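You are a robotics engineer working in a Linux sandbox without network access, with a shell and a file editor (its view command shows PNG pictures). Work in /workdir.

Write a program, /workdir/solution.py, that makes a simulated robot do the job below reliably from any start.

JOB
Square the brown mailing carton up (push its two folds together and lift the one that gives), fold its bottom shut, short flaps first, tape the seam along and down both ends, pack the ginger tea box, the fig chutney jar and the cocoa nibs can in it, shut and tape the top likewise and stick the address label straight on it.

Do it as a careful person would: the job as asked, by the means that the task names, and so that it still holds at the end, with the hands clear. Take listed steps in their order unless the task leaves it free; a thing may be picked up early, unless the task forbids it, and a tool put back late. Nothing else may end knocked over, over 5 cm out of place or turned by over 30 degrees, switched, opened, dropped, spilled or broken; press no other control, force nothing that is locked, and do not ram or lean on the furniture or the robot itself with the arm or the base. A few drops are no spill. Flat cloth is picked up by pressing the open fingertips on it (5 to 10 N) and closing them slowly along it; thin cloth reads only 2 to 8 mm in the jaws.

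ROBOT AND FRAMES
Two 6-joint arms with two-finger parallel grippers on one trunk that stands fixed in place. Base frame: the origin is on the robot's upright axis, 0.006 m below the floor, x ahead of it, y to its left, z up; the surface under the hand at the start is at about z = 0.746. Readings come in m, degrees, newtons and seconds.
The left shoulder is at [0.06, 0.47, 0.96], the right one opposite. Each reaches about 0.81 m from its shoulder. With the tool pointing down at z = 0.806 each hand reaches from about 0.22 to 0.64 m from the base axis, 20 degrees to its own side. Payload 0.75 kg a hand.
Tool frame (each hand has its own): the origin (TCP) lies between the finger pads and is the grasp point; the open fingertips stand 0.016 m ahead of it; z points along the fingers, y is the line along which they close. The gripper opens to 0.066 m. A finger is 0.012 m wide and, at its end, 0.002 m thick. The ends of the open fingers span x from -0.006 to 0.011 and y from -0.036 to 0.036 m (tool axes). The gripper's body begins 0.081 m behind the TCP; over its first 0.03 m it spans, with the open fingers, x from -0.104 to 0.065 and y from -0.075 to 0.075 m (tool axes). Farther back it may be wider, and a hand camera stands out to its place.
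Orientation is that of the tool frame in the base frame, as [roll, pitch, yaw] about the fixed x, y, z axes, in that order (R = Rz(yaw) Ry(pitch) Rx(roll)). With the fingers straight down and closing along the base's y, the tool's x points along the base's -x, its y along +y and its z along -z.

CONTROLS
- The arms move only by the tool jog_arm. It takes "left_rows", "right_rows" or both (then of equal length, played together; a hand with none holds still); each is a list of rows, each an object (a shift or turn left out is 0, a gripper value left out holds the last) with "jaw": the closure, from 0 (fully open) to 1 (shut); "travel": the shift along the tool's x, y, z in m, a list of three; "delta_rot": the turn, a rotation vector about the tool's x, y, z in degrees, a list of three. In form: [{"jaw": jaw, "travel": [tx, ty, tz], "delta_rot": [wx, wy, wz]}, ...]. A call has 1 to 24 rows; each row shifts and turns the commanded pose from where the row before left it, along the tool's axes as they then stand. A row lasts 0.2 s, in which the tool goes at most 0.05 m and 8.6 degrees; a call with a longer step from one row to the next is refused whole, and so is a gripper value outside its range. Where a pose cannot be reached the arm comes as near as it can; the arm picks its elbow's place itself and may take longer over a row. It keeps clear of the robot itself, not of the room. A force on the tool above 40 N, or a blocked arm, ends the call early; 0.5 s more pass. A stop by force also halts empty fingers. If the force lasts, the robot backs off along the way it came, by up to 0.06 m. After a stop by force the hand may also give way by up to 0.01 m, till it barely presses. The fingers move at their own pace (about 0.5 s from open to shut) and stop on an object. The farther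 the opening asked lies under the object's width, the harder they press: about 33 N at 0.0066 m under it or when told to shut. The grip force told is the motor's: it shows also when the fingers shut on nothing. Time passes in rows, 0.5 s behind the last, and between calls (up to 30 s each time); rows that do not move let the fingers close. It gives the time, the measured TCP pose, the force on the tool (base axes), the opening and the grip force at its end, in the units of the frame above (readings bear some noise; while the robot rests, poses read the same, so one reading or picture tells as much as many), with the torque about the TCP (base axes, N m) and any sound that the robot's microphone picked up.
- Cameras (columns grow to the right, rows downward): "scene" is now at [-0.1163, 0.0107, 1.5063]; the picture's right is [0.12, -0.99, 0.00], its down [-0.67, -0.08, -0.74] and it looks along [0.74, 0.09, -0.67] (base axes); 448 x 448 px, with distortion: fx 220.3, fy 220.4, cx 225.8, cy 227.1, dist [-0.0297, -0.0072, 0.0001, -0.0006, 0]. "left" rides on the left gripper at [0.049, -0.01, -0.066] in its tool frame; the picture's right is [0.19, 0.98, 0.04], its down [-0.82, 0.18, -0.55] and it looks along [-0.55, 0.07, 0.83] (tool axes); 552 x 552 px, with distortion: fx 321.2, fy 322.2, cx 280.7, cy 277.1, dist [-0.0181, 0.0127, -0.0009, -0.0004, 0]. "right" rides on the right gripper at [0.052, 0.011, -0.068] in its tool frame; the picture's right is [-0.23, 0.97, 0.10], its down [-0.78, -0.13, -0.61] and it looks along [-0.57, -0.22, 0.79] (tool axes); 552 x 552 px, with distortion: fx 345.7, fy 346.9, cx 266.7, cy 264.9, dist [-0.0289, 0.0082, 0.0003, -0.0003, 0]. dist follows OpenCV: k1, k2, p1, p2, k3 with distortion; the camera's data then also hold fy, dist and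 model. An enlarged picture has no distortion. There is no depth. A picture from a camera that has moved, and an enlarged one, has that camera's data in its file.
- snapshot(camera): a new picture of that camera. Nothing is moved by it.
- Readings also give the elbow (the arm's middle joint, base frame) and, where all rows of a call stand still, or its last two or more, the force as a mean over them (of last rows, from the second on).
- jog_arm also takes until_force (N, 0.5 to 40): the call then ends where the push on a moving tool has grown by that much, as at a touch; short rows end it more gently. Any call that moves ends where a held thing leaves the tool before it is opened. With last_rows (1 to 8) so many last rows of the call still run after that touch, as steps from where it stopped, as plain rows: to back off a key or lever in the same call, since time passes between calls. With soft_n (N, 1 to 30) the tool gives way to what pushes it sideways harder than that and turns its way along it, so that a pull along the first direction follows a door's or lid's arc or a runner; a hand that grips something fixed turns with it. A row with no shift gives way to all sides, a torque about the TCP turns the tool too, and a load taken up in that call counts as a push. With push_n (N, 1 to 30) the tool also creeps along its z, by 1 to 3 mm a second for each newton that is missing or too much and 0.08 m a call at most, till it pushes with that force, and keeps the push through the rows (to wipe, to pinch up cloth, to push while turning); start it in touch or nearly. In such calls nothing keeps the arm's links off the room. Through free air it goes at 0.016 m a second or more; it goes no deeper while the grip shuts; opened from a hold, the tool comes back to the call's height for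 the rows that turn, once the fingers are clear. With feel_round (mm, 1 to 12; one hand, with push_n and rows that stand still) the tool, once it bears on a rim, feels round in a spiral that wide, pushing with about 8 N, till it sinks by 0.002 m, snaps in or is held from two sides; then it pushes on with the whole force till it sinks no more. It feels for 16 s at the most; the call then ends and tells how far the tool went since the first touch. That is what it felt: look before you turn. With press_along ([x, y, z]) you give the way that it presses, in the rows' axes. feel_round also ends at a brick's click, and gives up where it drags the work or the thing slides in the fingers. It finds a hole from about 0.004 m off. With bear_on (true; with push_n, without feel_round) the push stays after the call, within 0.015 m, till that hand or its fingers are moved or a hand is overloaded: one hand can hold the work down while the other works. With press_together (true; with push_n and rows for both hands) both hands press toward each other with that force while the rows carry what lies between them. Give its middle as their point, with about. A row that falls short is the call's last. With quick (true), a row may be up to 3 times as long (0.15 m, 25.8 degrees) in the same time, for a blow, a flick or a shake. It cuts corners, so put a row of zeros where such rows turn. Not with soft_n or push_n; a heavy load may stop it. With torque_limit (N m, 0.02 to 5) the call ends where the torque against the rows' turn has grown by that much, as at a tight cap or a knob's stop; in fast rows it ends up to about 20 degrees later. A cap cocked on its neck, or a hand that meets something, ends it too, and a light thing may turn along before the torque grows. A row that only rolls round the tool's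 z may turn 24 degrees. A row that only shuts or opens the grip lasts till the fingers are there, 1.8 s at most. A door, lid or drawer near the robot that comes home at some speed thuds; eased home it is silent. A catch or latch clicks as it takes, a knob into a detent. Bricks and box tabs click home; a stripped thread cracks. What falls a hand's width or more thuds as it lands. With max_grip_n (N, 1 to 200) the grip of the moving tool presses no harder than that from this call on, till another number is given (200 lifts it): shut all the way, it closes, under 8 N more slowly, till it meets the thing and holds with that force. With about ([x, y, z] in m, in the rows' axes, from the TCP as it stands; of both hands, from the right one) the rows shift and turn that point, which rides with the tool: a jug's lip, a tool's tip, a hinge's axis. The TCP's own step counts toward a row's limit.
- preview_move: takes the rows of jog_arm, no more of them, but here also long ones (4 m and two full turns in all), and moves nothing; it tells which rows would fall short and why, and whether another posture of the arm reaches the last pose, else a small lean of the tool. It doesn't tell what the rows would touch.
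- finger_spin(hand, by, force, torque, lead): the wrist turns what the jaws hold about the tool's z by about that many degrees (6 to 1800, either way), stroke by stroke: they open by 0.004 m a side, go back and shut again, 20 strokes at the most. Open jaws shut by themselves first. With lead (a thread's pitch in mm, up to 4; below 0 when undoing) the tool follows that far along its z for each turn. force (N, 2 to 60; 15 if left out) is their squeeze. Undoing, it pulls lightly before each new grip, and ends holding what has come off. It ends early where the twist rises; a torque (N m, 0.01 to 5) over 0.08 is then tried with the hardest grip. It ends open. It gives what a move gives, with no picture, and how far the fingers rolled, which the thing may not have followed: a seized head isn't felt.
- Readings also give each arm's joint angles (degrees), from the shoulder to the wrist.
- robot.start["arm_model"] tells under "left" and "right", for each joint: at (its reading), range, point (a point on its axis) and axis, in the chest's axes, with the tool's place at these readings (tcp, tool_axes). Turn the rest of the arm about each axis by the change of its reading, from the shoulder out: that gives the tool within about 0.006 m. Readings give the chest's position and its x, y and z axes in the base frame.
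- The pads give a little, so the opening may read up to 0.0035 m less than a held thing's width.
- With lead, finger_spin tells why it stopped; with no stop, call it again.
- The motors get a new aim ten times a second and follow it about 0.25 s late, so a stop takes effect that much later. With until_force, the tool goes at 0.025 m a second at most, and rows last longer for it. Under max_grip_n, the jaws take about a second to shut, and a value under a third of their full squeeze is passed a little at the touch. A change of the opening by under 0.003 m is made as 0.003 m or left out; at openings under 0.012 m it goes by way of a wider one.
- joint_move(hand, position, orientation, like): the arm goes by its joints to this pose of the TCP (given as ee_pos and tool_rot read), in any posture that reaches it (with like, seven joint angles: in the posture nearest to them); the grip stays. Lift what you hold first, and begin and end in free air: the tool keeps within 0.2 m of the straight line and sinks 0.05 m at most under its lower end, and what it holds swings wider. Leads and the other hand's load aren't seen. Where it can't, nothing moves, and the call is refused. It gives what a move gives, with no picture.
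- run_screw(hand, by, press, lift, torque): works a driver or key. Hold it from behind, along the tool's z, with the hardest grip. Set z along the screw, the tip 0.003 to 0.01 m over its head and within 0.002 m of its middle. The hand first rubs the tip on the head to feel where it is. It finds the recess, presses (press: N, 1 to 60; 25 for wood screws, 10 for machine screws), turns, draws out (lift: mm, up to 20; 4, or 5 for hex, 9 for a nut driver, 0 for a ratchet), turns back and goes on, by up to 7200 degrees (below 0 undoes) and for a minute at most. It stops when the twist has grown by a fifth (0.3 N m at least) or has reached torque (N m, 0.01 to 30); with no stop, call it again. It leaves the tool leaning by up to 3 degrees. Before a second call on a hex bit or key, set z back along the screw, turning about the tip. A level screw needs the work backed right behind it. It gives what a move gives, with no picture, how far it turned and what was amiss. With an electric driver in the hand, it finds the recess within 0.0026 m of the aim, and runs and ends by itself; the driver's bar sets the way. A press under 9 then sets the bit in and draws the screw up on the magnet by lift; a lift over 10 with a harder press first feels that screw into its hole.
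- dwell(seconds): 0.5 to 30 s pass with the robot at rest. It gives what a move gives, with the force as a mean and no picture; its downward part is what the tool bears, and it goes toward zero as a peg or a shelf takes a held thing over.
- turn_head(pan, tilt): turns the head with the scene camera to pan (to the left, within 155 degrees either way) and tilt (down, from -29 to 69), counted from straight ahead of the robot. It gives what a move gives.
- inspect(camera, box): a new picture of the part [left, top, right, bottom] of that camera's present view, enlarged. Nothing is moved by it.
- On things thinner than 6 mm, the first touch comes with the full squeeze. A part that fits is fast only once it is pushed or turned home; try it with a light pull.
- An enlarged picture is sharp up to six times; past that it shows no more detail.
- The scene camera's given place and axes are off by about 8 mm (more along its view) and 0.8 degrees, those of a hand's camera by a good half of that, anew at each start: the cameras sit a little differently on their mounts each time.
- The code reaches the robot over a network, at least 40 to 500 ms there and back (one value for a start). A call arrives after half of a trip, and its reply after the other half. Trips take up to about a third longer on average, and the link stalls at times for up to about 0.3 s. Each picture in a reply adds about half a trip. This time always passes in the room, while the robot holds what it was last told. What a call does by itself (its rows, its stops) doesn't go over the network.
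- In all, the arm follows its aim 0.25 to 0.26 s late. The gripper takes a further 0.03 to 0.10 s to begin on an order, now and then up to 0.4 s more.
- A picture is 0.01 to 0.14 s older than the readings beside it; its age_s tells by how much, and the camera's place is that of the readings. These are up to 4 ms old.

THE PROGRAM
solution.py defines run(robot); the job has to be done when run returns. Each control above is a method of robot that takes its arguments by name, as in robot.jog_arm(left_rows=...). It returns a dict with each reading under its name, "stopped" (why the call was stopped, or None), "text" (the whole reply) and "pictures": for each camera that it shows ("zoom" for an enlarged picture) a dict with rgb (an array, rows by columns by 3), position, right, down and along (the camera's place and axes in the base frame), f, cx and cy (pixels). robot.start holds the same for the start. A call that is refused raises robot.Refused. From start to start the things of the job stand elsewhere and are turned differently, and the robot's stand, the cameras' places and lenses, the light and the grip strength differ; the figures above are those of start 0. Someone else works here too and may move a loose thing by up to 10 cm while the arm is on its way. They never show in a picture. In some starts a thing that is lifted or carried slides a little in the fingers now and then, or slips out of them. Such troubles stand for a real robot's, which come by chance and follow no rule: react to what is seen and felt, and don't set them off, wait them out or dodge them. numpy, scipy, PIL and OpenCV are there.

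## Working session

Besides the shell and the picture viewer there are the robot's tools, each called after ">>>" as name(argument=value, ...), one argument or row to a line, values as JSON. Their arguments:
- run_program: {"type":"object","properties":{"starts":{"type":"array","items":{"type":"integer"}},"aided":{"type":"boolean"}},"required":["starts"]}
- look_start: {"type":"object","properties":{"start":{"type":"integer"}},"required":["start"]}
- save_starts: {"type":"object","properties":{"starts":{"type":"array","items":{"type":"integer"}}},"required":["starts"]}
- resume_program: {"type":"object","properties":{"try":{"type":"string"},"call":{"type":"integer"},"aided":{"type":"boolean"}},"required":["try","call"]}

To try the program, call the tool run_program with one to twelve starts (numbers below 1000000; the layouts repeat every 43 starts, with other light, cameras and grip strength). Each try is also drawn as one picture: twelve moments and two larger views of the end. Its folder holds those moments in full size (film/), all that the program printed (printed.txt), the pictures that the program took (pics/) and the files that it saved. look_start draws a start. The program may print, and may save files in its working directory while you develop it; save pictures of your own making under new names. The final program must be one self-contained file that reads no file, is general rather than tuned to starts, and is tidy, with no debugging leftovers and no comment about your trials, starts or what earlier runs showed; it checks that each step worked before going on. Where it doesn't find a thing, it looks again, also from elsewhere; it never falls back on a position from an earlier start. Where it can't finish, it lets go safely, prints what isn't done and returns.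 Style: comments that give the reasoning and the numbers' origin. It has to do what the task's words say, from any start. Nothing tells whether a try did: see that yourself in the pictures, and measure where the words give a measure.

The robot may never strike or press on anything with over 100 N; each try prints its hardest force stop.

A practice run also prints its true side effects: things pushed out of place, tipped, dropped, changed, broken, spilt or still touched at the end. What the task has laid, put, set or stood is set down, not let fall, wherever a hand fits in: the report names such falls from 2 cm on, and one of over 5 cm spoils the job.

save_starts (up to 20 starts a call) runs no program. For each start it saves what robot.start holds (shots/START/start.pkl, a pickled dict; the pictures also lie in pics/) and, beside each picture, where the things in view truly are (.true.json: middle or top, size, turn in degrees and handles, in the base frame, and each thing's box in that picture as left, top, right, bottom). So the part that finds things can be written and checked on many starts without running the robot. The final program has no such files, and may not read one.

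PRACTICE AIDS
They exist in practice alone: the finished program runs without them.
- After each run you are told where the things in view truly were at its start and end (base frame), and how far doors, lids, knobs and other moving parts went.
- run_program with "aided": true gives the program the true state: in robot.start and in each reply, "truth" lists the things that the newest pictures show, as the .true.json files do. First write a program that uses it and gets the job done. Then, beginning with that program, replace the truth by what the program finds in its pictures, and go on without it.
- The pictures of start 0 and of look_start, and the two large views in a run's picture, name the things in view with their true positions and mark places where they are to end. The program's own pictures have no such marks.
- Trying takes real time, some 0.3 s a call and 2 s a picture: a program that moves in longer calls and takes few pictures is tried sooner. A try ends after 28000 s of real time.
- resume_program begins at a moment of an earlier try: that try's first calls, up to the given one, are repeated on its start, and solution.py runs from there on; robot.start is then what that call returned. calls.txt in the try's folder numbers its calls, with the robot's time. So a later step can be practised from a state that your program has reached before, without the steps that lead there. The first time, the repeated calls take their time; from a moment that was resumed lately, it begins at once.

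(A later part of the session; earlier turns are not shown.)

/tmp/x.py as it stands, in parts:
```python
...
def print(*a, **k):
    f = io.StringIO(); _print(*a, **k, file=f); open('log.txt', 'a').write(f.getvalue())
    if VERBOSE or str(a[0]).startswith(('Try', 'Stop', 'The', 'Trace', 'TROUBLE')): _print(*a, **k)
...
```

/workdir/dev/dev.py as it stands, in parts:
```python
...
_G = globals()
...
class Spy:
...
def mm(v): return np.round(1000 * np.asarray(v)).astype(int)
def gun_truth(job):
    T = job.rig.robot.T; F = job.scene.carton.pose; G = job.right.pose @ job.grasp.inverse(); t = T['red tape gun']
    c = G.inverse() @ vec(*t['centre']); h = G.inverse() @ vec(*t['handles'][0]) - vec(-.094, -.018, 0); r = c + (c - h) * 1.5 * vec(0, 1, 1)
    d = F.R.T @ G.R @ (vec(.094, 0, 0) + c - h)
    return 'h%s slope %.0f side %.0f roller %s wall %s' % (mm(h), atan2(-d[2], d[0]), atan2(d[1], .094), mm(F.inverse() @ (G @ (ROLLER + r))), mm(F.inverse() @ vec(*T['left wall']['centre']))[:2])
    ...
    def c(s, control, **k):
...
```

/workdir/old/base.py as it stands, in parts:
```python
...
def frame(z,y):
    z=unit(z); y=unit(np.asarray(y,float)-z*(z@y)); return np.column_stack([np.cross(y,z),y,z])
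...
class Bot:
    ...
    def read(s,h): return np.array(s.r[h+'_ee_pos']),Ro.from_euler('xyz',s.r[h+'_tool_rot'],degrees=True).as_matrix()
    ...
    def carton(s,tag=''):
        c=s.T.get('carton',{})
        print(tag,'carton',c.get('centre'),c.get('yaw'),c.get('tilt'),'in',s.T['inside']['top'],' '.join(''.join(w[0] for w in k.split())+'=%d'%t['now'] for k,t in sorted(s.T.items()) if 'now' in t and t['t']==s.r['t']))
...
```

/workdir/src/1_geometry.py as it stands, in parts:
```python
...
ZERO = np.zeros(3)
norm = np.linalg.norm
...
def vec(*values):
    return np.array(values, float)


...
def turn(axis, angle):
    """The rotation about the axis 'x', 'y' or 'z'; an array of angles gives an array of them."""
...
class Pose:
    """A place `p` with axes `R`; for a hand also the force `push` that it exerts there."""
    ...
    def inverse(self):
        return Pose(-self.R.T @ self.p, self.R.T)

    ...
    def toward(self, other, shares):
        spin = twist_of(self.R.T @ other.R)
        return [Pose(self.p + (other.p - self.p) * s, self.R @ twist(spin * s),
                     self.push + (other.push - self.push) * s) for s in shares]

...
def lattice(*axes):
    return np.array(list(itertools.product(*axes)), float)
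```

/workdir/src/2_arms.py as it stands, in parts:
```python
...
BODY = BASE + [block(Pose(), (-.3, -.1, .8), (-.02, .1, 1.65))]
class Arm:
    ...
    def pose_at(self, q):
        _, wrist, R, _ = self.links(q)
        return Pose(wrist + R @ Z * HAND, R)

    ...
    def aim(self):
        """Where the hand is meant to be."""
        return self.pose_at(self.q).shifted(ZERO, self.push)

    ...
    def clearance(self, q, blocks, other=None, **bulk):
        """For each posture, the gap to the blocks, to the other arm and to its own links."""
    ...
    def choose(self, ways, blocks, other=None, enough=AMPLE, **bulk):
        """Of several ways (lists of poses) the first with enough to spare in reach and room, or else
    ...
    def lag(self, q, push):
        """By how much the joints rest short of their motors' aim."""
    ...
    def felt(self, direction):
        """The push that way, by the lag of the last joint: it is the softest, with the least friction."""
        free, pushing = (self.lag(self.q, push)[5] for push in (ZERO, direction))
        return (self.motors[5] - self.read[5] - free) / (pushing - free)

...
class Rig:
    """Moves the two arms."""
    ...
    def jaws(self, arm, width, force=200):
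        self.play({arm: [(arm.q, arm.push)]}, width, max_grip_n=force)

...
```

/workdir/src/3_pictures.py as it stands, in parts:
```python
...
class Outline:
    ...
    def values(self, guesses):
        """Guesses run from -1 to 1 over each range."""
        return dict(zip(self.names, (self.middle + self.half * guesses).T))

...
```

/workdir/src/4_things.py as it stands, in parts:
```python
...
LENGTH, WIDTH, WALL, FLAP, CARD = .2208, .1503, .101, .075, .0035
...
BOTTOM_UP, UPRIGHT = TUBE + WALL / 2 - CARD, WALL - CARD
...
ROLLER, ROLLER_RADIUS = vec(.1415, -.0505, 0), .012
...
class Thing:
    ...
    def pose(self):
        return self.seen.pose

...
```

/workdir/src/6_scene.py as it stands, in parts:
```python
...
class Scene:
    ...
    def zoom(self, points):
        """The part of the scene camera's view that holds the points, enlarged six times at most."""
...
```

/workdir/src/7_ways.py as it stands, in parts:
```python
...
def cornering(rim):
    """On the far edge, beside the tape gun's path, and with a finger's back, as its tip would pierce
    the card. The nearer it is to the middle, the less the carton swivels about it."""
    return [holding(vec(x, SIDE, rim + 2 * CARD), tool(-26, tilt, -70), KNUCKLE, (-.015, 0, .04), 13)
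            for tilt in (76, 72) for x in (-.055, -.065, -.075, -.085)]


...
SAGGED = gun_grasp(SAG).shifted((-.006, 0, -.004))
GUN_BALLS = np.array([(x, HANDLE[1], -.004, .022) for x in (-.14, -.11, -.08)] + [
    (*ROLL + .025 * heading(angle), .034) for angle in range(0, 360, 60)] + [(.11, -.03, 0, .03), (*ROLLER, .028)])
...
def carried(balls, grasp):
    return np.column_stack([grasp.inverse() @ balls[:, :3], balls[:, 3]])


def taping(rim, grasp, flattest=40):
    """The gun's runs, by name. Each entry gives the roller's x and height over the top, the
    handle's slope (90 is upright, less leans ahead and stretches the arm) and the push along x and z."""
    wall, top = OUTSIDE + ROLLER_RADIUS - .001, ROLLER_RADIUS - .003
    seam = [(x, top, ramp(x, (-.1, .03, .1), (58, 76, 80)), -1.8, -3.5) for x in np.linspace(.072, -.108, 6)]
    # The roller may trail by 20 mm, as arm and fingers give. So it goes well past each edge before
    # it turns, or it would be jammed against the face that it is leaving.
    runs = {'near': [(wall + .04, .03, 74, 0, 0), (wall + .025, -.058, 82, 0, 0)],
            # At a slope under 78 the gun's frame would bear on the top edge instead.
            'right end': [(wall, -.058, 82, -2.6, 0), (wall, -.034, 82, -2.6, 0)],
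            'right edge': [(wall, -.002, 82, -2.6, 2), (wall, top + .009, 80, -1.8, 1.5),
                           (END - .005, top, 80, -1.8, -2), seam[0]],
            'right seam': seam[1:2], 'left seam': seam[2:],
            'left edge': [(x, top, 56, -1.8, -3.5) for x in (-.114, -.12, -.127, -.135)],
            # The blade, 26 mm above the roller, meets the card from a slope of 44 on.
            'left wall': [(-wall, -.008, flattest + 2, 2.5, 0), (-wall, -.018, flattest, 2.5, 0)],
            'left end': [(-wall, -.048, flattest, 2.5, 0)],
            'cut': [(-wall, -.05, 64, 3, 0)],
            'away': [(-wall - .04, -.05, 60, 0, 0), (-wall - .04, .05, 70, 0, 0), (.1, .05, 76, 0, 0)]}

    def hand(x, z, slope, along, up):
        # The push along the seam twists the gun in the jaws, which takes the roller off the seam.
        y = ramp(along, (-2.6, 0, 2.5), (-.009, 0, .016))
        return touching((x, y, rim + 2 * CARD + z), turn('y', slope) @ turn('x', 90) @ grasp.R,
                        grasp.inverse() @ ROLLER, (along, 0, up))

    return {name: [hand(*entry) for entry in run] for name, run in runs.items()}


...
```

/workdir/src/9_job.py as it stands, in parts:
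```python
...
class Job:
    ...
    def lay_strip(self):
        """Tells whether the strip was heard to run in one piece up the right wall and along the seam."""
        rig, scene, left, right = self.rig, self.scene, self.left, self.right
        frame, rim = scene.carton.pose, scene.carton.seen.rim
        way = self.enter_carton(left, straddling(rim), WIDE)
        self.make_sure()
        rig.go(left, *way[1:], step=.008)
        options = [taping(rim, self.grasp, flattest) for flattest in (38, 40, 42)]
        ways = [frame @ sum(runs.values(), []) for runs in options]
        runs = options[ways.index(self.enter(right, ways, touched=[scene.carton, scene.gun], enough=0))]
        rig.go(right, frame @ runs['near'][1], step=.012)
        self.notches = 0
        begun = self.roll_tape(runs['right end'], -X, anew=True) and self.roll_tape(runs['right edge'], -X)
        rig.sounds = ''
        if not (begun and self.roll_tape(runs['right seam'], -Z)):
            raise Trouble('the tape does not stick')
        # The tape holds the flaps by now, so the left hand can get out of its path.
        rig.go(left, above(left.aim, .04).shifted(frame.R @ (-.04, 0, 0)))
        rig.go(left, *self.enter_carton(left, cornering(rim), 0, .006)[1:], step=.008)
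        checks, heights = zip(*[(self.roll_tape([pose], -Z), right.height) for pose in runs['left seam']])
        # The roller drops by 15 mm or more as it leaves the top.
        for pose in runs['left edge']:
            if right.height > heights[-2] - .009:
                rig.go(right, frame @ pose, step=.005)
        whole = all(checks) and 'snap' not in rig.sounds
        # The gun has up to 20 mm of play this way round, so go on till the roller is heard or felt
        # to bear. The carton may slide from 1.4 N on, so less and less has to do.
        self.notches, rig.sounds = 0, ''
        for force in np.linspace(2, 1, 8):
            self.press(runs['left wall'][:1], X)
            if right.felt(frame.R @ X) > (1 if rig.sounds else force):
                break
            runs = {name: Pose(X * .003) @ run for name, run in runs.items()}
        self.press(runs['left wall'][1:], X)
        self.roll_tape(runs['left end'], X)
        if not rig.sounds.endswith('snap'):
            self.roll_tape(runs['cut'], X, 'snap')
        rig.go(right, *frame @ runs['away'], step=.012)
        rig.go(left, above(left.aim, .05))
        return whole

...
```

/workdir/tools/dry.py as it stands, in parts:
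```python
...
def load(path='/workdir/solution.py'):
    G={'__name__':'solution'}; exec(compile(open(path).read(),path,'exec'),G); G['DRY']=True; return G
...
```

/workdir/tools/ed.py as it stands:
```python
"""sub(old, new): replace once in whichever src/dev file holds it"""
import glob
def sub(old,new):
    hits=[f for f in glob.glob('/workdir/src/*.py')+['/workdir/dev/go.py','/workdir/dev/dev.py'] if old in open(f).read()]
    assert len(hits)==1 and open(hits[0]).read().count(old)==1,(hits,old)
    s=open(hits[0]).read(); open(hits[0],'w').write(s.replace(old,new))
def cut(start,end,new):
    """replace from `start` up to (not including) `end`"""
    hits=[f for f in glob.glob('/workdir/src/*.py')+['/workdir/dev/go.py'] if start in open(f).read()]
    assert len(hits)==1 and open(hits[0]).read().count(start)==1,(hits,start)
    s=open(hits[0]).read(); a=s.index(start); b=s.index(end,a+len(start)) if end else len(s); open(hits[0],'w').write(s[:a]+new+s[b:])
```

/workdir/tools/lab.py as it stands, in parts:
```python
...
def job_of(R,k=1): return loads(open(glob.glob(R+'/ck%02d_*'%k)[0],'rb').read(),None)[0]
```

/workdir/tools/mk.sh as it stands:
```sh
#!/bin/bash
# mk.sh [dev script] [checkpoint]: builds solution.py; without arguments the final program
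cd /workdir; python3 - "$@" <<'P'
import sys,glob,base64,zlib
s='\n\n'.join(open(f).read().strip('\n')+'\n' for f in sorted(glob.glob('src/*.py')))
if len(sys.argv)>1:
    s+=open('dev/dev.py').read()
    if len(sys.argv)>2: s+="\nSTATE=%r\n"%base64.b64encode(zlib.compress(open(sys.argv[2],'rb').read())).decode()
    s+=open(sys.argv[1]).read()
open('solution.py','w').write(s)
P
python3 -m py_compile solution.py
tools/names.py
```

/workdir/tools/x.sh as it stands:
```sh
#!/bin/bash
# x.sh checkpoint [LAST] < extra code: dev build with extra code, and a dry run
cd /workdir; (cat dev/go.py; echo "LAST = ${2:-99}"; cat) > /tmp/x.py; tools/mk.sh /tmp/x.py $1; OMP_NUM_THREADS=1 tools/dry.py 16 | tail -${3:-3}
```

```bash
cd /workdir; cp -r src old/src_0900; cat > tools/rips.py <<'E'
#!/usr/bin/env python3
import glob,re,sys
for R in sorted(glob.glob('/workdir/runs/%s*'%sys.argv[1])):
    o=''; st=g=e=''
    for l in open(R+'/log.txt'):
        if l.startswith('== '): st=l.split()[1]
        if 'heard' in l: o+=l.split('heard:')[1].replace('rip','r').replace('snap','S').replace(', ','').strip()+'.'
        elif ' felt ' in l: o+='<%s>'%l.split()[-1]; e=None
        elif ' rolled ' in l:
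            o+='%s|'%l.split('harder ')[1].split()[0].replace('0','').replace('None','X')
            if e is None: e=re.sub(' +',' ',l.split('slope')[1].strip()).replace('roller ','').replace('wall ','')
        elif 'gauge:' in l and '|' not in o: o=''; g=l.split()[0]+' g'+l.split('grip ')[1][:2]
        elif 'taped down' in l: print(R[-3:],st,g,o.replace('.|','|').replace('><',' '),e,'=>',l.split()[-1][3:]); o=''
E
tools/rips.py 105_; tools/ends.py 105_
```

```text
129 4 171 g32 r|rrr|r|rr|rr|rr|r|<1.7>r.<0.9 1.2>r|S| 42 side -3 [-122 3 116] [-112 -1] w22.1 => 60
129 11 379 g32 rSr|rrr|r|rr|rr|rr|r|<1.5 1.2 1.2 1.1 1.5>Sr.3|S.3| 46 side -4 [-118 -3 29] [-111 1] w23.0 => 20
129 11 444 g32 rSr|rrr|r|rr|rr|rr|r|<0.5 0.1 0.2 0.4 0.7 0.5>r.<1.1>S.rSr|S| 46 side -5 [-119 -1 31] [-111 1] w22.8 => 60
135 4 277 g32 r|rrr|r|rr|rr|rr|r|<2.2>X|S.4| 46 side -3 [-123 4 114] [-111 -2] w22.5 => 20
135 4 340 g32 r|rrr|r|rr|rr|rr|r|<1.7 1.6 1.6>r.<1.8>r.r|S| 46 side -4 [-122 3 118] [-111 0] w22.2 => 60
135 11 496 g32 rSr|rrrr|r|rr|r|rr|r|<0.8 0.8 0.7 0.7 0.7 0.8>r.<1.5>rSr|S| 46 side -4 [-117 3 33] [-108 2] w22.5 => 60
137 4 202 g30 r|rrr|r|rr|rr|rr|r|<1.8 1.8 2.0>S.4| 47 side -4 [-122 -7 102] [-113 -11] w23.1 => 20
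137 4 265 g30 r|rrr|r|rr|rr|rr|r|<0.8 1.4 1.5 1.3 1.6>X|S.4| 47 side -5 [-119 -10 103] [-111 -6] w23.1 => 20
137 4 332 g30 r|rrr|r|rr|rr|rr|r|<1.5 1.4 1.4 1.5 1.5>S.1| 45 side -11 [-122 -27 105] [-112 -6] w23.1 => 20
137 4 393 g30 r|rr|r|rr|rr|rr|r|<2.1>X|S.4| 43 side -10 [-123 -21 109] [-113 -6] w22.9 => 20
140 4 261 g30 rr.1|rrr.1|rr.1|rr.1|rr.1|rr.1|r.1|<0.8 -0.4 -0.3 0.3 1.1>r.<1.5>S.r|S| 46 side -5 [-120 -5 107] [-110 -6] w22.7 => 44
140 4 356 g29 r|rrr|r|rr|rr|rr|r|<2.5>r|S| 41 side -4 [-122 0 119] [-110 1] w22.4 => 60
140 11 539 g29 rSr|rrr|r|rr|rr|rr|r|<3.7>r|SrS| 42 side -5 [-125 -4 48] [-111 -3] w22.4 => 60
141 4 175 g26 r.1|rrr.1|rr.1|rr.1|rr.1|r.1|rr.1|r.<2.7>r.r|S| 39 side -4 [-126 -7 122] [-109 -12] w21.6 => 60
141 11 323 g26 rSr.1|Srrr.1|rr.1|rr.1|rr.1|rr.1|r.1|<1.2 1.1 1.5 1.7>Sr.1|S.1| 44 side -6 [-121 -14 35] [-108 -4] w21.6 => 20
141 11 387 g26 rSrSr.1|rr.1|rr.1|rr.1|rr.1|r.1|r.1|r.<2.5>r.r|SrS| 39 side -4 [-124 -10 52] [-108 -3] w20.8 => 60
142 4 182 g33 r|rrr|r|rr|rr|rr|r|<1.4 0.4 1.4 1.4>r.<1.7>r|X|S. 46 side -2 [-124 8 103] [-114 2] w22.6 => 60
142 11 343 g32 rSr|rrr|r|rr|rr|rr|r|r.<2.9>r.Sr.1|S.1| 40 side -4 [-127 5 44] [-113 5] w22.3 => 60
143 4 177 g32 r|rrr|r|rr|r|rr|r|<2.8>r|S| 43 side -3 [-123 4 117] [-112 -5] w22.2 => 47
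143 11 384 g32 rSr|rr|r|rr|rr|rr|r|r.<3.8>Sr.2|S.2| 39 side -1 [-126 1 50] [-109 -7] w21.8 => 23
143 11 444 g31 rSr|rrr|r|rr|rr|rr|r|r.<1.2>Sr.1|S.1| 41 side -6 [-121 -7 40] [-109 1] w21.1 => 26
143 11 513 g32 rSr|rrr|r|rr|rr|rr|r|<1.2 0.7 0.8 0.9 1.0 0.8>r.<1.4>Sr.Sr.1|S.1| 47 side -4 [-117 -2 25] [-108 1] w23.4 => 60
145 4 154 g32 r|rr|r|rr|rr|rr|r|<1.4>r.<0.6 1.3>r.X|S.4| 44 side -9 [-122 -16 113] [-113 -3] w23.6 => 44
145 4 218 g32 r|rr|r|rr|rr|rr|r|<1.7 0.9 0.5 0.4 0.7 0.6>r.<0.8 1.3>SrS.rS| 46 side -8 [-123 -16 110] [-113 -1] w23.0 => 44
145 4 281 g32 r|rr|r|r|rr|rr|r|r.r.<4.5>r|S| 40 side -2 [-128 2 118] [-113 0] w21.8 => 60
145 11 446 g33 rSr|rrr|r|rr|rr|rr|r|<1.7 0.8 1.2>r.<1.0>Sr.3|S.3| 46 side -4 [-122 -2 30] [-113 -4] w23.4 => 60
146 4 154 g33 r|rr|r|r|rr|rr|r|r.r.<4.8>r|S| 40 side -3 [-124 1 115] [-109 2] w21.6 => 60
148 4 219 g28 r|rr|r|rr|rr|rr|r|r.<3.1>r.r|S| 41 side -4 [-125 -1 120] [-108 0] w21.8 => 60
148 11 371 g28 r|Srrr|r|rr|rr|rr|r|r.<2.1>r.rSr|rS| 38 side -5 [-123 -3 49] [-108 1] w21.5 => 60
```

View /tmp/m.png

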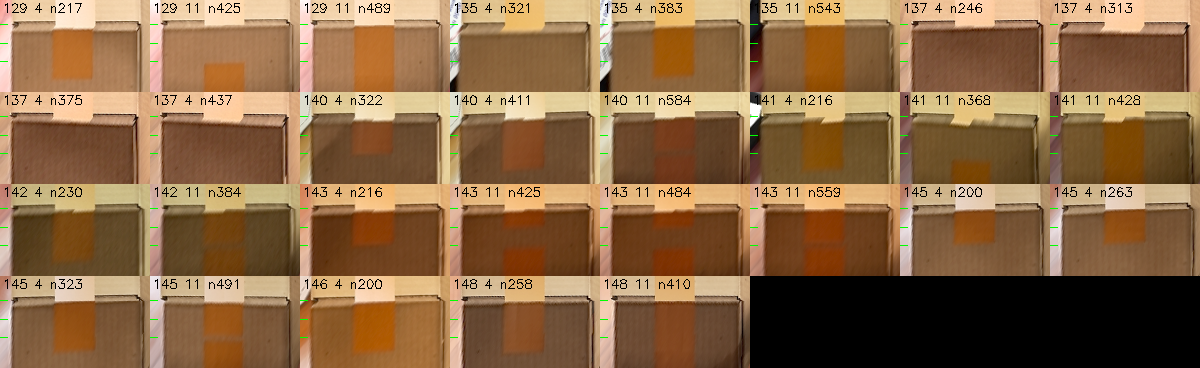

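```bash
cd /workdir; grep -n "def gun_truth" -A12 dev/dev.py | cut -c1-260; ls runs/105_start137/*.pkl | tr '\n' ' '; cat > /tmp/edge.py <<'E'
TRIES=1
def before(job,robot):
    go=Rig.go
    def g(s,arm,*poses,**how):
        F=job.scene.carton.pose; top=vec(0,0,job.scene.carton.seen.rim+2*CARD)
        def rel(p): return F.inverse()@(p@arm.point)-top
        if arm is not job.right or how.get('step')!=.005 or rel(poses[-1])[0]>-.1 or _G.get('DRY'): return go(s,arm,*poses,**how)
        for p in poses:
            n=1+int(norm(rel(p)-rel(arm.aim))/.008)
            for q in arm.aim.toward(p,np.arange(1,n+1)/n):
                k=len(s.sounds); go(s,arm,q,**how); job.scene.zoom(arm.pose.p+.17*lattice(*[(-1,1)]*3)-.1*Z)
                _print('aim',mm(rel(q))[::2],'read',mm(rel(arm.pose))[::2],'j6 %.1f'%(arm.motors[5]-arm.read[5]-arm.lag(arm.q,ZERO)[5]),re.sub(' +',' ',gun_truth(job)),'w%.1f'%(1000*arm.width),s.sounds[k:].replace('heard: ',''))
    Rig.go=g
import re
VERBOSE=False
E
tools/x.sh runs/105_start137/ck04_*.pkl 4 < /tmp/edge.py
```

```text
73:def gun_truth(job):
74-    T = job.rig.robot.T; F = job.scene.carton.pose; G = job.right.pose @ job.grasp.inverse(); t = T['red tape gun']
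75-    c = G.inverse() @ vec(*t['centre']); h = G.inverse() @ vec(*t['handles'][0]) - vec(-.094, -.018, 0); r = c + (c - h) * 1.5 * vec(0, 1, 1)
76-    d = F.R.T @ G.R @ (vec(.094, 0, 0) + c - h)
77-    return 'h%s slope %.0f side %.0f roller %s wall %s' % (mm(h), atan2(-d[2], d[0]), atan2(d[1], .094), mm(F.inverse() @ (G @ (ROLLER + r))), mm(F.inverse() @ vec(*T['left wall']['centre']))[:2])
78-def watch(job, rows=8):
79-    """splits the moves and tells how the carton truly lies after each part"""
80-    call = Rig.call; F = job.scene.carton.pose; R = job.rig.robot
81-    def c(s, control, **k):
82-        if control != 'jog_arm': return call(s, control, **k)
83-        keys = [n for n in k if n.endswith('_rows')]
84-        for i in range(0, len(k[keys[0]]), rows):
85-            r = call(s, control, **{**k, **{n: k[n][i:i + rows] for n in keys}})
runs/105_start137/ck01_65.pkl runs/105_start137/ck02_155.pkl runs/105_start137/ck03_167.pkl runs/105_start137/ck04_190.pkl runs/105_start137/fits.pkl runs/105_start137/log.pkl The end
== dry 16: 50 calls, 6 pics, sim 135 s, cpu 1 s
```

>>> resume_program(
  try="105_start137",
  call=190,
  aided=true,
)

```text
start 137: the program ran to its end; ended at 611 s after 96 calls; force stops 0; side effects: none; picture: runs/106_start137/film.png
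truly, at the start (base frame, m): brown mailing carton middle [0.426, -0.286, 0.742], turned -87.0 degrees; ginger tea box middle [0.343, 0.043, 0.77], turned -103.0 degrees; brown mailing carton inside top [0.381, -0.288, 0.819], turned -87.0 degrees; fig chutney jar middle [0.429, -0.023, 0.773], turned -105.0 degrees; cocoa nibs can middle [0.422, 0.106, 0.778], turned -110.0 degrees; address label middle [0.543, -0.006, 0.816], turned -99.0 degrees; label feeder middle [0.569, -0.01, 0.778], turned -99.0 degrees; brown mailing carton left bottom flap middle [0.339, -0.255, 0.749], turned to 0.0 degrees (shut 90.0, open 0.0); brown mailing carton left wall middle [0.424, -0.25, 0.749], turned to 2.0 degrees (shut 90.0, open 0.0); brown mailing carton front bottom flap middle [0.337, -0.29, 0.742], turned to 0.0 degrees (shut 90.0, open 0.0); brown mailing carton back wall middle [0.433, -0.435, 0.751], turned to 178.0 degrees (shut 90.0, open 0.0); brown mailing carton back bottom flap middle [0.345, -0.44, 0.751], turned to 0.0 degrees (shut 90.0, open 0.0); brown mailing carton left top flap middle [0.509, -0.246, 0.749], turned to 0.0 degrees (shut 90.0, open 0.0); brown mailing carton front top flap middle [0.515, -0.281, 0.742], turned to 0.0 degrees (shut 90.0, open 0.0); brown mailing carton back top flap middle [0.522, -0.431, 0.751], turned to 0.0 degrees (shut 90.0, open 0.0); carton leaflet middle [0.744, -0.379, 0.873], turned -95.0 degrees
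truly, at the end (base frame, m): brown mailing carton middle [0.281, -0.23, 0.867], turned -74.0 degrees; ginger tea box middle [0.316, 0.226, 0.77], turned 69.0 degrees; brown mailing carton inside top [0.354, -0.21, 0.911], turned -74.0 degrees; fig chutney jar middle [0.585, -0.6, 0.773], turned -118.0 degrees; cocoa nibs can middle [0.422, 0.106, 0.778], turned -110.0 degrees; address label middle [0.543, -0.006, 0.816], turned -99.0 degrees; red tape gun middle [0.43, -0.665, 0.769], turned -1.0 degrees
truly, parts that move: brown mailing carton left bottom flap turns from 90 (shut) to 0 (open) degrees: 0 at the start, 0 to 97.5 on the way, 89.9 at the end; brown mailing carton left wall turns from 90 (shut) to 0 (open) degrees: 2 at the start, 2 to 135 on the way, 89.8 at the end; brown mailing carton front bottom flap turns from 90 (shut) to 0 (open) degrees: 0 at the start, 0 to 90.3 on the way, 90.2 at the end; brown mailing carton back wall turns from 90 (shut) to 0 (open) degrees: 178 at the start, 45 to 178 on the way, 90.2 at the end; brown mailing carton back bottom flap turns from 90 (shut) to 0 (open) degrees: 0 at the start, 0 to 90.3 on the way, 90.2 at the end; brown mailing carton left top flap turns from 90 (shut) to 0 (open) degrees: 0 at the start, 0 to 0 on the way, -0 at the end; brown mailing carton front top flap turns from 90 (shut) to 0 (open) degrees: 0 at the start, 0 to 6.2 on the way, 1.6 at the end; brown mailing carton back top flap turns from 90 (shut) to 0 (open) degrees: 0 at the start, -0.4 to 1.5 on the way, -0.3 at the end
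h[ 3 -3 4] slope 63 side -0 roller [-109 -9 192] wall [-113 -9] w21.8 
aim [-101    9] read [-131   -4] j6 0.7 h[ 4 -1 4] slope 66 side -2 roller [-133 -17 171] wall [-113 -9] w21.7 
aim [-108    9] read [-140   -7] j6 -0.1 h[ 4 -2 5] slope 66 side -2 roller [-141 -17 168] wall [-113 -9] w21.6 
aim [-111    5] read [-133  -10] j6 -0.0 h[ 4 -2 4] slope 60 side -2 roller [-134 -14 165] wall [-113 -9] w21.6 
aim [-114    1] read [-126  -11] j6 -0.4 h[4 0 3] slope 55 side -2 roller [-128 -13 162] wall [-113 -9] w21.6 
aim [-117   -3] read [-122  -10] j6 -0.9 h[4 0 4] slope 51 side -2 roller [-127 -9 160] wall [-113 -9] w21.6 
aim [-121   -6] read [-122  -10] j6 -0.7 h[4 1 4] slope 48 side -3 roller [-126 -7 160] wall [-113 -9] w21.7 
aim [-125   -8] read [-122  -10] j6 -1.2 h[4 1 4] slope 44 side -3 roller [-126 -2 159] wall [-113 -9] w21.7 
aim [-122   -8] read [-119  -12] j6 -0.8 h[4 3 3] slope 45 side -3 roller [-126 -2 153] wall [-113 -9] w21.8 
aim [-119   -8] read [-117  -11] j6 -1.2 h[4 2 4] slope 45 side -3 roller [-124 -2 152] wall [-113 -9] w22.1 
aim [-116   -8] read [-115  -12] j6 -1.3 h[5 2 4] slope 46 side -3 roller [-124 -1 149] wall [-113 -9] w22.4 
aim [-116  -13] read [-115  -16] j6 -1.2 h[5 2 3] slope 45 side -3 roller [-123 -2 145] wall [-113 -9] w22.4 
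aim [-116  -18] read [-114  -20] j6 -1.1 h[5 1 4] slope 44 side -3 roller [-123 -2 140] wall [-113 -9] w22.5 
aim [-116  -25] read [-113  -24] j6 -0.4 h[4 2 4] slope 44 side -3 roller [-123 -2 135] wall [-113 -9] w22.5 
aim [-116  -33] read [-114  -38] j6 -1.2 h[6 2 3] slope 45 side -3 roller [-123 -5 120] wall [-113 -9] w22.5 
aim [-116  -40] read [-114  -44] j6 -0.8 h[5 2 3] slope 45 side -3 roller [-124 -4 114] wall [-113 -9] w22.5 
aim [-116  -48] read [-113  -51] j6 -0.9 h[6 3 3] slope 45 side -3 roller [-123 -2 106] wall [-113 -9] w22.6 
aim [-115  -48] read [-112  -52] j6 -0.9 h[4 4 4] slope 45 side -3 roller [-124 -2 105] wall [-113 -9] w22.7 
aim [-114  -48] read [-110  -50] j6 -1.2 h[5 4 4] slope 46 side -3 roller [-123 -1 104] wall [-113 -9] w22.9 
aim [-112  -48] read [-108  -50] j6 -1.4 h[6 5 4] slope 47 side -3 roller [-122 -3 101] wall [-113 -9] w23.1 
aim [-111  -48] read [-107  -50] j6 -1.4 h[5 4 4] slope 47 side -3 roller [-122 -3 101] wall [-113 -9] w23.1 
aim [-111  -50] read [-108  -37] j6 -2.3 h[6 5 5] slope 74 side -3 roller [-143 -7 117] wall [-112 -10] w23.8 snap
TROUBLE n=286 tape: the tape does not run along the seam and down both ends
Stopped in 4 tape the bottom
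```

```bash
cd /workdir; for a in "140 261" "145 218" "129 444" "143 384" "146 154"; do set -- $a; echo "== $1"; awk -v n=$2 '$1==n && /gauge/{f=1} f{print} f&&/taped down/{exit}' runs/105_start$1/log.txt | grep "gauge\|rolled" | sed -n '1p;2p;3p;7,9p' | sed 's/  */ /g' | cut -c1-150; done; cat > /tmp/r1.py <<'E'
exec(open('/workdir/tools/lab.py').read())
for R in sorted(glob.glob('runs/105_*')):
    job=job_of(R); a=job.right; L={n:(motors,read,q) for n,side,motors,read,slide,push,q,w,force in pickle.load(open(R+'/log.pkl','rb')) if side=='right'}
    pt=SAGGED.inverse()@ROLLER; last=None; o=''
    for l in open(R+'/log.txt'):
        if ' rolled ' in l:
            if o: print(R[-3:],o); o=''
            last=int(l.split()[0])
        if ' felt ' in l:
            n=int(l.split()[0]); F=turn('z',-73).T
            if not o:
                P0=a.pose_at(L[last-1][1]+a.offset)@pt
                for k in range(last,n):
                    if k in L: o+='%d,%d '%tuple(1000*(F@(a.pose_at(L[k][1]+a.offset)@pt-P0))[::2])
                o+='|'
            o+=' %d,%d<%s>'%(*1000*(F@(a.pose_at(L[n][1]+a.offset)@pt-P0))[::2],l.split()[-1])
E
python3 /tmp/r1.py | cut -c1-130
```

```text
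== 140
 261 gauge: roller moved [-1 0 1] lean 36 | grip 30.3 true h[ 3 3 -3] slope 112 side -2 roller [194 -90 186] wall [-111 -4]
 270 rolled [101 -2 147] harder 1 h[ 4 -2 -1] slope 81 side 1 roller [123 1 147] wall [-111 -6] w22.6
 273 rolled [ 46 -1 195] harder 1 h[ 5 -1 1] slope 80 side 3 roller [ 61 8 194] wall [-111 -6] w21.9
 280 rolled [-95 1 190] harder 1 w21.9
 281 rolled [-139 -5 173] harder 1 w21.7
 290 rolled [-108 9 133] harder 0 h[ 6 8 -5] slope 46 side -5 roller [-120 -5 107] wall [-110 -6] w22.7
== 145
 218 gauge: roller moved [-6 0 -1] lean 37 | grip 32.7 true h[ 5 -1 -2] slope 112 side 0 roller [192 -44 186] wall [-114 0]
 226 rolled [112 -4 146] harder 0 h[ 5 -3 -1] slope 82 side 1 roller [124 -1 143] wall [-114 0] w22.2
 229 rolled [ 57 3 197] harder 0 h[ 6 -1 0] slope 81 side 2 roller [ 61 6 193] wall [-114 0] w21.9
 236 rolled [-90 4 193] harder 0 w21.9
 237 rolled [-135 -4 175] harder 0 w21.8
 248 rolled [-112 20 153] harder 0 h[17 -6 -7] slope 46 side -8 roller [-123 -16 110] wall [-113 -1] w23.0
== 129
 444 gauge: roller moved [ 1 0 -2] lean 37 | grip 32.9 true h[ 3 1 -4] slope 113 side -1 roller [189 -88 185] wall [-111 1]
 452 rolled [108 -5 69] harder 0 h[ 3 -4 -2] slope 81 side 0 roller [125 -2 69] wall [-111 1] w22.6
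 455 rolled [ 54 3 121] harder 0 h[ 4 -2 -1] slope 80 side 2 roller [ 64 6 120] wall [-111 1] w21.8
 462 rolled [-94 4 117] harder 0 w21.6
 463 rolled [-139 -6 99] harder 0 w21.6
 473 rolled [-104 12 58] harder 0 h[ 4 7 -3] slope 46 side -5 roller [-119 -1 31] wall [-111 1] w22.8
== 143
 384 gauge: roller moved [ 1 0 -12] lean 38 | grip 32.8 true h[3 1 2] slope 113 side -0 roller [191 -81 185] wall [-110 -7]
 392 rolled [111 -5 70] harder 0 h[5 0 3] slope 82 side 1 roller [125 -4 68] wall [-110 -7] w22.6
 395 rolled [ 55 2 121] harder 0 h[6 0 4] slope 81 side 3 roller [ 62 6 118] wall [-110 -7] w21.8
 402 rolled [-91 5 118] harder 0 w22.2
 403 rolled [-136 -5 101] harder 0 w21.8
 409 rolled [-129 8 55] harder 2 h[6 0 2] slope 39 side -1 roller [-126 1 50] wall [-109 -7] w21.8
== 146
 154 gauge: roller moved [-10 0 0] lean 36 | grip 33.5 true h[ 9 3 -3] slope 113 side -0 roller [196 -82 187] wall [-109 3]
 164 rolled [112 -4 143] harder 0 h[11 0 -2] slope 82 side 2 roller [127 5 135] wall [-109 2] w22.4
 167 rolled [ 80 -3 191] harder 0 h[13 -4 -2] slope 68 side 2 roller [117 7 190] wall [-109 2] w24.3
 174 rolled [-90 -2 187] harder 0 w24.8
 175 rolled [-127 -2 185] harder 0 w24.8
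 183 rolled [-132 9 129] harder 0 h[16 0 -4] slope 40 side -3 roller [-124 1 115] wall [-109 2] w21.6
129 -46,-19 | -31,-22<1.7> -28,-24<0.9> -27,-23<1.2>
129 -45,-17 | -28,-20<1.5> -25,-20<1.2> -23,-19<1.2> -20,-20<1.1> -19,-20<1.5>
129 -43,-18 | -24,-19<0.5> -23,-20<0.1> -20,-19<0.2> -18,-19<0.4> -15,-19<0.7> -13,-20<0.5> -11,-20<1.1>
135 -45,-18 | -33,-23<2.2>
135 -43,-16 | -31,-20<1.7> -28,-23<1.6> -27,-22<1.6> -24,-22<1.8>
135 -43,-16 | -26,-17<0.8> -23,-20<0.8> -22,-20<0.7> -20,-20<0.7> -17,-19<0.7> -14,-20<0.8> -13,-20<1.5>
137 -47,-20 | -30,-23<1.8> -27,-26<1.8> -25,-24<2.0>
137 -43,-15 | -25,-18<0.8> -23,-20<1.4> -21,-20<1.5> -18,-20<1.3> -16,-20<1.6>
137 -45,-17 | -30,-20<1.5> -27,-23<1.4> -25,-21<1.4> -23,-21<1.5> -19,-23<1.5>
137 -46,-16 | -30,-20<2.1>
140 -43,-16 | -24,-15<0.8> -24,-15<-0.4> -20,-14<-0.3> -17,-15<0.3> -15,-16<1.1> -13,-16<1.5>
140 -47,-18 | -30,-19<2.5>
140 -41,-14 | -25,-15<3.7>
141 -44,-9 | -33,-20<2.7>
141 -44,-16 | -22,-15<1.2> -21,-16<1.1> -19,-15<1.5> -17,-15<1.7>
141 -44,-15 | -31,-17<2.5>
142 -46,-18 | -32,-23<1.4> -28,-22<0.4> -26,-22<1.4> -23,-22<1.4> -21,-23<1.7>
142 -45,-17 | -30,-22<2.9>
143 -46,-19 | -34,-25<2.8>
143 -45,-17 | -39,-26<3.8>
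143 -44,-17 | -25,-18<1.2>
143 -46,-19 | -28,-22<1.2> -26,-22<0.7> -24,-21<0.8> -21,-20<0.9> -17,-22<1.0> -14,-21<0.8> -12,-21<1.4>
145 -43,-13 | -30,-17<1.4> -29,-19<0.6> -27,-17<1.3>
145 -44,-17 | -30,-21<1.7> -29,-21<0.9> -24,-19<0.5> -21,-19<0.4> -19,-19<0.7> -17,-19<0.6> -14,-19<0.8> -13,-20<1.3>
145 -36,-2 -42,-3 -49,-3 -64,-16 | -39,-20<4.5>
145 -45,-15 | -28,-19<1.7> -25,-19<0.8> -23,-19<1.2> -19,-19<1.0>
146 -36,-2 -43,-3 -49,-3 -56,-2 -72,-13 | -39,-18<4.8>
148 -46,-15 | -36,-23<3.1>
148 -43,-15 | -27,-20<2.1>
```

```bash
cd /workdir; cat > /tmp/ed4.py <<'E'
import sys; sys.path.insert(0,'/workdir/tools')
from ed import *
cut('''        # The gun has up to 20 mm of play''','''        if not rig.sounds.endswith('snap')''','''        # This way round the gun has up to 10 degrees of play in the jaws. The hand takes that up
        # by turning, till the roller is felt to bear; less will do where the tape is heard.
        play = 0
        for pose in frame @ runs['left end']:
            rig.sounds = ''
            for play in np.arange(play, 12, 1.5):
                rig.go(right, Pose(pose.p, pose.R @ turn('z', -play), pose.push), step=.005)
                if right.felt(frame.R @ X) > (1.2 if rig.sounds else 2.4):
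                    break
''')
cut('''            'left wall': [''','''            'cut':''','''            'left end': [(-wall, -depth, flattest, 2.5, 0) for depth in (.011, .03, .049)],
''')
sub("(-.009, 0, .016))","(-.009, 0, .012))")
sub("for flattest in (38, 40, 42)]","for flattest in range(34, 44, 2)]")
E
python3 /tmp/ed4.py; tools/mk.sh dev/go.py; cat > /tmp/r2.py <<'E'
exec(open('/workdir/tools/lab.py').read())
for R in sorted(glob.glob('runs/105_*')):
    job=job_of(R,4); a,L=job.right,job.left; F=job.work.pose; o=''
    for rim in (BOTTOM_UP,UPRIGHT):
        L.q=L.choose(F@cornering(rim),BODY,enough=.006,width=0).path[-1]; L.width=0
        for s in (34,38,42):
            w=F@sum(list(taping(rim,SAGGED,s).values())[4:],[]); ld=carried(GUN_BALLS,SAGGED); c=a.choose([w],BODY,width=.022,load=ld)
            o+=' %3.0f/%3.0f'%(1000*c.margin,1000*a.clearance(c.path,[],L,width=.022,load=ld).min())
        o+=' |'
    print(R[-3:],o)
E
python3 /tmp/r2.py
```

```text
129   -1/  2   7/  2  16/  2 |  14/  3  20/  4  20/  4 |
135   -7/  2   2/  2  10/  2 |   7/  2  18/  2  20/  2 |
137   -1/  2   7/  2  16/  2 |  13/  1  20/  2  20/  4 |
140    2/  2  11/  2  20/  2 |  15/  2  20/  2  20/  3 |
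141    2/  2  11/  2  20/  2 |  15/  2  20/  2  20/  3 |
142   -3/  2   5/  2  15/  2 |  12/  2  20/  2  20/  3 |
143   -1/  2   7/  2  16/  2 |  13/  2  20/  2  20/  3 |
145    4/  2  13/  2  20/  2 |  17/  2  20/  2  20/  3 |
146   -0/  2   8/  2  17/  2 |  14/  3  20/  4  20/  4 |
148  -13/-10  -3/  2   7/  2 |   2/  2  13/  2  20/  3 |
```

```bash
cd /workdir; python3 - <<'E'
import sys; sys.path.insert(0,'/workdir/tools')
from ed import *
sub("touched=[scene.carton, scene.gun], enough=0))]","touched=[scene.carton, scene.gun], enough=-.003))]")
E
sed -i 's|/.008)|/.8)|; s|rel(poses\[-1\])\[0\]>-.1 |rel(poses[-1])[0]>-.09 |' /tmp/edge.py; tools/x.sh runs/105_start137/ck04_*.pkl 4 < /tmp/edge.py
```

```text
The end
== dry 16: 49 calls, 5 pics, sim 135 s, cpu 1 s
```

>>> resume_program(
  try="105_start137",
  call=190,
  aided=true,
)

```text
start 137: the program ran to its end; ended at 598 s after 61 calls; force stops 0; side effects: none; picture: runs/107_start137/film.png
truly, at the start (base frame, m): brown mailing carton middle [0.426, -0.286, 0.742], turned -87.0 degrees; ginger tea box middle [0.343, 0.043, 0.77], turned -103.0 degrees; brown mailing carton inside top [0.381, -0.288, 0.819], turned -87.0 degrees; fig chutney jar middle [0.429, -0.023, 0.773], turned -105.0 degrees; cocoa nibs can middle [0.422, 0.106, 0.778], turned -110.0 degrees; address label middle [0.543, -0.006, 0.816], turned -99.0 degrees; label feeder middle [0.569, -0.01, 0.778], turned -99.0 degrees; brown mailing carton left bottom flap middle [0.339, -0.255, 0.749], turned to 0.0 degrees (shut 90.0, open 0.0); brown mailing carton left wall middle [0.424, -0.25, 0.749], turned to 2.0 degrees (shut 90.0, open 0.0); brown mailing carton front bottom flap middle [0.337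, -0.29, 0.742], turned to 0.0 degrees (shut 90.0, open 0.0); brown mailing carton back wall middle [0.433, -0.435, 0.751], turned to 178.0 degrees (shut 90.0, open 0.0); brown mailing carton back bottom flap middle [0.345, -0.44, 0.751], turned to 0.0 degrees (shut 90.0, open 0.0); brown mailing carton left top flap middle [0.509, -0.246, 0.749], turned to 0.0 degrees (shut 90.0, open 0.0); brown mailing carton front top flap middle [0.515, -0.281, 0.742], turned to 0.0 degrees (shut 90.0, open 0.0); brown mailing carton back top flap middle [0.522, -0.431, 0.751], turned to 0.0 degrees (shut 90.0, open 0.0); carton leaflet middle [0.744, -0.379, 0.873], turned -95.0 degrees
truly, at the end (base frame, m): brown mailing carton middle [0.281, -0.23, 0.867], turned -75.0 degrees; ginger tea box middle [0.316, 0.226, 0.77], turned 69.0 degrees; brown mailing carton inside top [0.355, -0.209, 0.911], turned -75.0 degrees; fig chutney jar middle [0.585, -0.6, 0.773], turned -118.0 degrees; cocoa nibs can middle [0.422, 0.106, 0.778], turned -110.0 degrees; address label middle [0.543, -0.006, 0.816], turned -99.0 degrees; red tape gun middle [0.433, -0.666, 0.769], turned -1.0 degrees; brown mailing carton right wall middle [0.384, -0.317, 0.867], turned to 89.9 degrees (shut 90.0, open 0.0); brown mailing carton right top flap middle [0.384, -0.317, 0.782], turned to -0.0 degrees (shut 90.0, open 0.0); brown mailing carton right bottom flap middle [0.374, -0.281, 0.914], turned to 89.9 degrees (shut 90.0, open 0.0)
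truly, parts that move: brown mailing carton left bottom flap turns from 90 (shut) to 0 (open) degrees: 0 at the start, 0 to 90 on the way, 89.9 at the end; brown mailing carton left wall turns from 90 (shut) to 0 (open) degrees: 2 at the start, 2 to 89.9 on the way, 89.9 at the end; brown mailing carton front bottom flap turns from 90 (shut) to 0 (open) degrees: 0 at the start, 0 to 90.3 on the way, 90.2 at the end; brown mailing carton back wall turns from 90 (shut) to 0 (open) degrees: 178 at the start, 90.1 to 178 on the way, 90.1 at the end; brown mailing carton back bottom flap turns from 90 (shut) to 0 (open) degrees: 0 at the start, 0 to 90.3 on the way, 90.2 at the end; brown mailing carton left top flap turns from 90 (shut) to 0 (open) degrees: 0 at the start, 0 to 0 on the way, -0 at the end; brown mailing carton front top flap turns from 90 (shut) to 0 (open) degrees: 0 at the start, 0 to 2.1 on the way, 2.1 at the end; brown mailing carton back top flap turns from 90 (shut) to 0 (open) degrees: 0 at the start, -0.4 to 1.4 on the way, -0.4 at the end
aim [-108    9] read [-138   -6] j6 0.5 h[ 3 -1 1] slope 65 side -3 roller [-140 -18 170] wall [-113 -8] w21.6 rip
aim [-125  -11] read [-123  -14] j6 -1.4 h[3 1 1] slope 40 side -4 roller [-125 -7 156] wall [-113 -8] w21.8 
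aim [-122   -8] read [-120  -12] j6 -1.9 h[3 2 2] slope 40 side -4 roller [-126 -8 154] wall [-113 -8] w21.8 
aim [-122  -27] read [-120  -29] j6 -1.0 h[4 2 1] slope 39 side -3 roller [-125 -8 139] wall [-113 -8] w21.8 rip
aim [-122  -46] read [-120  -45] j6 -1.1 h[4 1 1] slope 40 side -4 roller [-125 -10 121] wall [-113 -8] w21.8 
aim [-119  -43] read [-119  -45] j6 -2.0 h[4 1 1] slope 40 side -3 roller [-124 -8 120] wall [-113 -8] w22.0 
aim [-125  -50] read [-123  -44] j6 -0.8 h[4 3 3] slope 69 side -2 roller [-139 -5 122] wall [-113 -8] w22.7 snap
The end
```

```bash
cd /workdir; f() { grep -v "true tilt" runs/105_start$1/log.txt | grep -B$3 -A$4 "TROUBLE n=$2" | grep -v "^Trying" | sed 's/length=.*err/err/; s/width=.*err/err/' | cut -c1-130; echo; }; f 129 282 2 5; f 143 273 2 9; f 135 88 4 13; f 148 103 4 5; grep "tea_box\|jar\|TROU" runs/105_start146/log.txt | cut -c1-170 | head
```

```text
  279 look can(hand) q0.97 (0.299 -0.022 62) moved [ 0 -4] err [ 3 -2] -0 [0.057, 0.057, 0.074]
  280 grip right off [1 1 0] width 66.0
TROUBLE n=282 pack pick grip: the jaws did not close on the cocoa nibs can
  293 look can(hand) q0.12 (0.324 -0.019 62) moved [24  3] err [-39 -16] -0 [0.057, 0.057, 0.074]
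  294 look can q0.55 (0.365 -0.003 62) moved [65 18] err [2 0] -0 [0.057, 0.057, 0.074]
  295 look can q0.55 (0.360 -0.002 62) moved [-5  2] err [-3  1] -0 [0.057, 0.057, 0.074]
  299 look can q0.33 (0.312 -0.006 62) moved [13 16] err [-51  -3] -0 [0.057, 0.057, 0.074]

  270 look can(hand) q0.97 (0.299 -0.023 62) moved [ 0 -3] err [3 1] -0 [0.051, 0.051, 0.075]
  271 grip right off [ 0 -3 -1] width 65.9
TROUBLE n=273 pack pick grip: the jaws did not close on the cocoa nibs can
  281 enter right 0.011 #8 [ 69.  45.  52.  -9.  91. 128.] ['pick', 'hover']
  284 look can(hand) q0.33 (0.321 -0.015 62) moved [22  8] err [-23  36] -0 [0.051, 0.051, 0.075]
  285 look can q0.86 (0.348 -0.049 62) moved [ 50 -26] err [4 2] -0 [0.051, 0.051, 0.075]
  286 look can q0.89 (0.343 -0.049 62) moved [-5  0] err [-1  2] -0 [0.051, 0.051, 0.075]
  286 enter right -0.008 #9 [ 65.  34.  72. -12.  76.  96.] ['pick', 'hover']
TROUBLE n=286 pack pick hover enter: the right hand has no room or no reach for its way
  294 enter right 0.011 #9 [ 71.  36.  71. -25.  78. 105.] ['pick', 'hover']

  83 look tea_box(hand) q0.94 (0.231 -0.010 -100) moved [1 0] err [-5  1] 0 [0.089, 0.045, 0.058]
  86 look tea_box(hand) q0.57 (0.252 0.073 -100) moved [10 19] err [15 83] -0 [0.089, 0.045, 0.058]
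  87 look tea_box q0.93 (0.235 -0.010 -100) moved [ -8 -64] err [-2  0] -0 [0.089, 0.045, 0.058]
  88 look tea_box q0.95 (0.238 -0.010 -100) moved [3 0] err [1 0] 0 [0.089, 0.045, 0.058]
TROUBLE n=88 square_up make_room clear bring draw_out: the ginger tea box has not come along
  95 look flat_carton q0.89 (0.376 -0.268 -116) moved [0 0] 
  spot (0.331 -0.238 -90) 0.013 ['gin', 'fig'] 0s
  98 look tea_box(hand) q0.94 (0.239 -0.009 -100) moved [1 1] err [2 1] 0 [0.089, 0.045, 0.058]
  101 look tea_box(hand) q0.96 (0.248 0.056 -100) moved [-2  0] err [1 2] 0 [0.089, 0.045, 0.058]
TROUBLE n=101 square_up make_room clear bring draw_out: the ginger tea box has not come along
  108 look flat_carton q0.89 (0.376 -0.268 -116) moved [0 0] 
  spot (0.331 -0.238 -90) 0.013 ['fig'] 0s
  111 look tea_box(hand) q0.96 (0.248 0.056 -100) moved [1 0] err [1 2] -0 [0.089, 0.045, 0.058]
  114 look tea_box(hand) q0.96 (0.295 0.113 -100) moved [ 1 -1] err [1 2] -0 [0.089, 0.045, 0.058]
  117 look tea_box(hand) q0.97 (0.294 0.113 -100) moved [-1  0] err [0 2] -0 [0.089, 0.045, 0.058]
  118 grip left off [ 0  0 -1] width 44.1

  98 look tea_box(hand) q0.96 (0.221 0.078 -75) moved [6 2] err [-1  3] -0 [0.09, 0.048, 0.056]
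  101 look tea_box(hand) q0.41 (0.234 0.131 -78) moved [ -5 -19] err [12 56] -3 [0.09, 0.048, 0.056]
  102 look tea_box q0.87 (0.224 0.079 -76) moved [-14 -71] err [2 4] -1 [0.09, 0.048, 0.056]
  103 look tea_box q0.88 (0.222 0.078 -75) moved [-3 -1] err [0 3] -0 [0.09, 0.048, 0.056]
TROUBLE n=103 square_up make_room clear bring draw_out: the ginger tea box has not come along
  111 look flat_carton q0.88 (0.462 -0.106 -82) moved [0 0] 
  spot (0.357 -0.121 -90) 0.013 ['gin', 'fig'] 1s
  115 look tea_box(hand) q0.97 (0.221 0.078 -75) moved [-1  0] err [-1  3] -0 [0.09, 0.048, 0.056]
  118 look tea_box(hand) q0.94 (0.240 0.150 -75) moved [1 0] err [-1  3] 0 [0.09, 0.048, 0.056]

  62 look tea_box q0.88 (0.607 -0.221 -100) moved [11 -2] length=0.0979 width=0.0515 height=0.052 err [ 390 -416] -12 [0.088, 0.047, 0.063]
  64 look jar q0.95 (0.294 0.150 -90) moved [-2 -1] width=0.0527 height=0.0661 err [-4  1] -0 [0.052, 0.052, 0.066]
  87 look jar(hand) q0.91 (0.295 0.151 -90) moved [2 1] width=0.0538 height=0.0653 err [-3  2] -0 [0.052, 0.052, 0.066]
  96 look jar(hand) q0.92 (0.256 -0.437 129) moved [-4  3] width=0.0533 height=0.0652 err [-1  1] -0 [0.052, 0.052, 0.066]
TROUBLE n=221 pack bring: no hand can take the ginger tea box
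TROUBLE n=229 pack bring: no hand can take the ginger tea box
TROUBLE n=235 pack bring: no hand can take the ginger tea box
TROUBLE n=241 pack bring: no hand can take the ginger tea box
```

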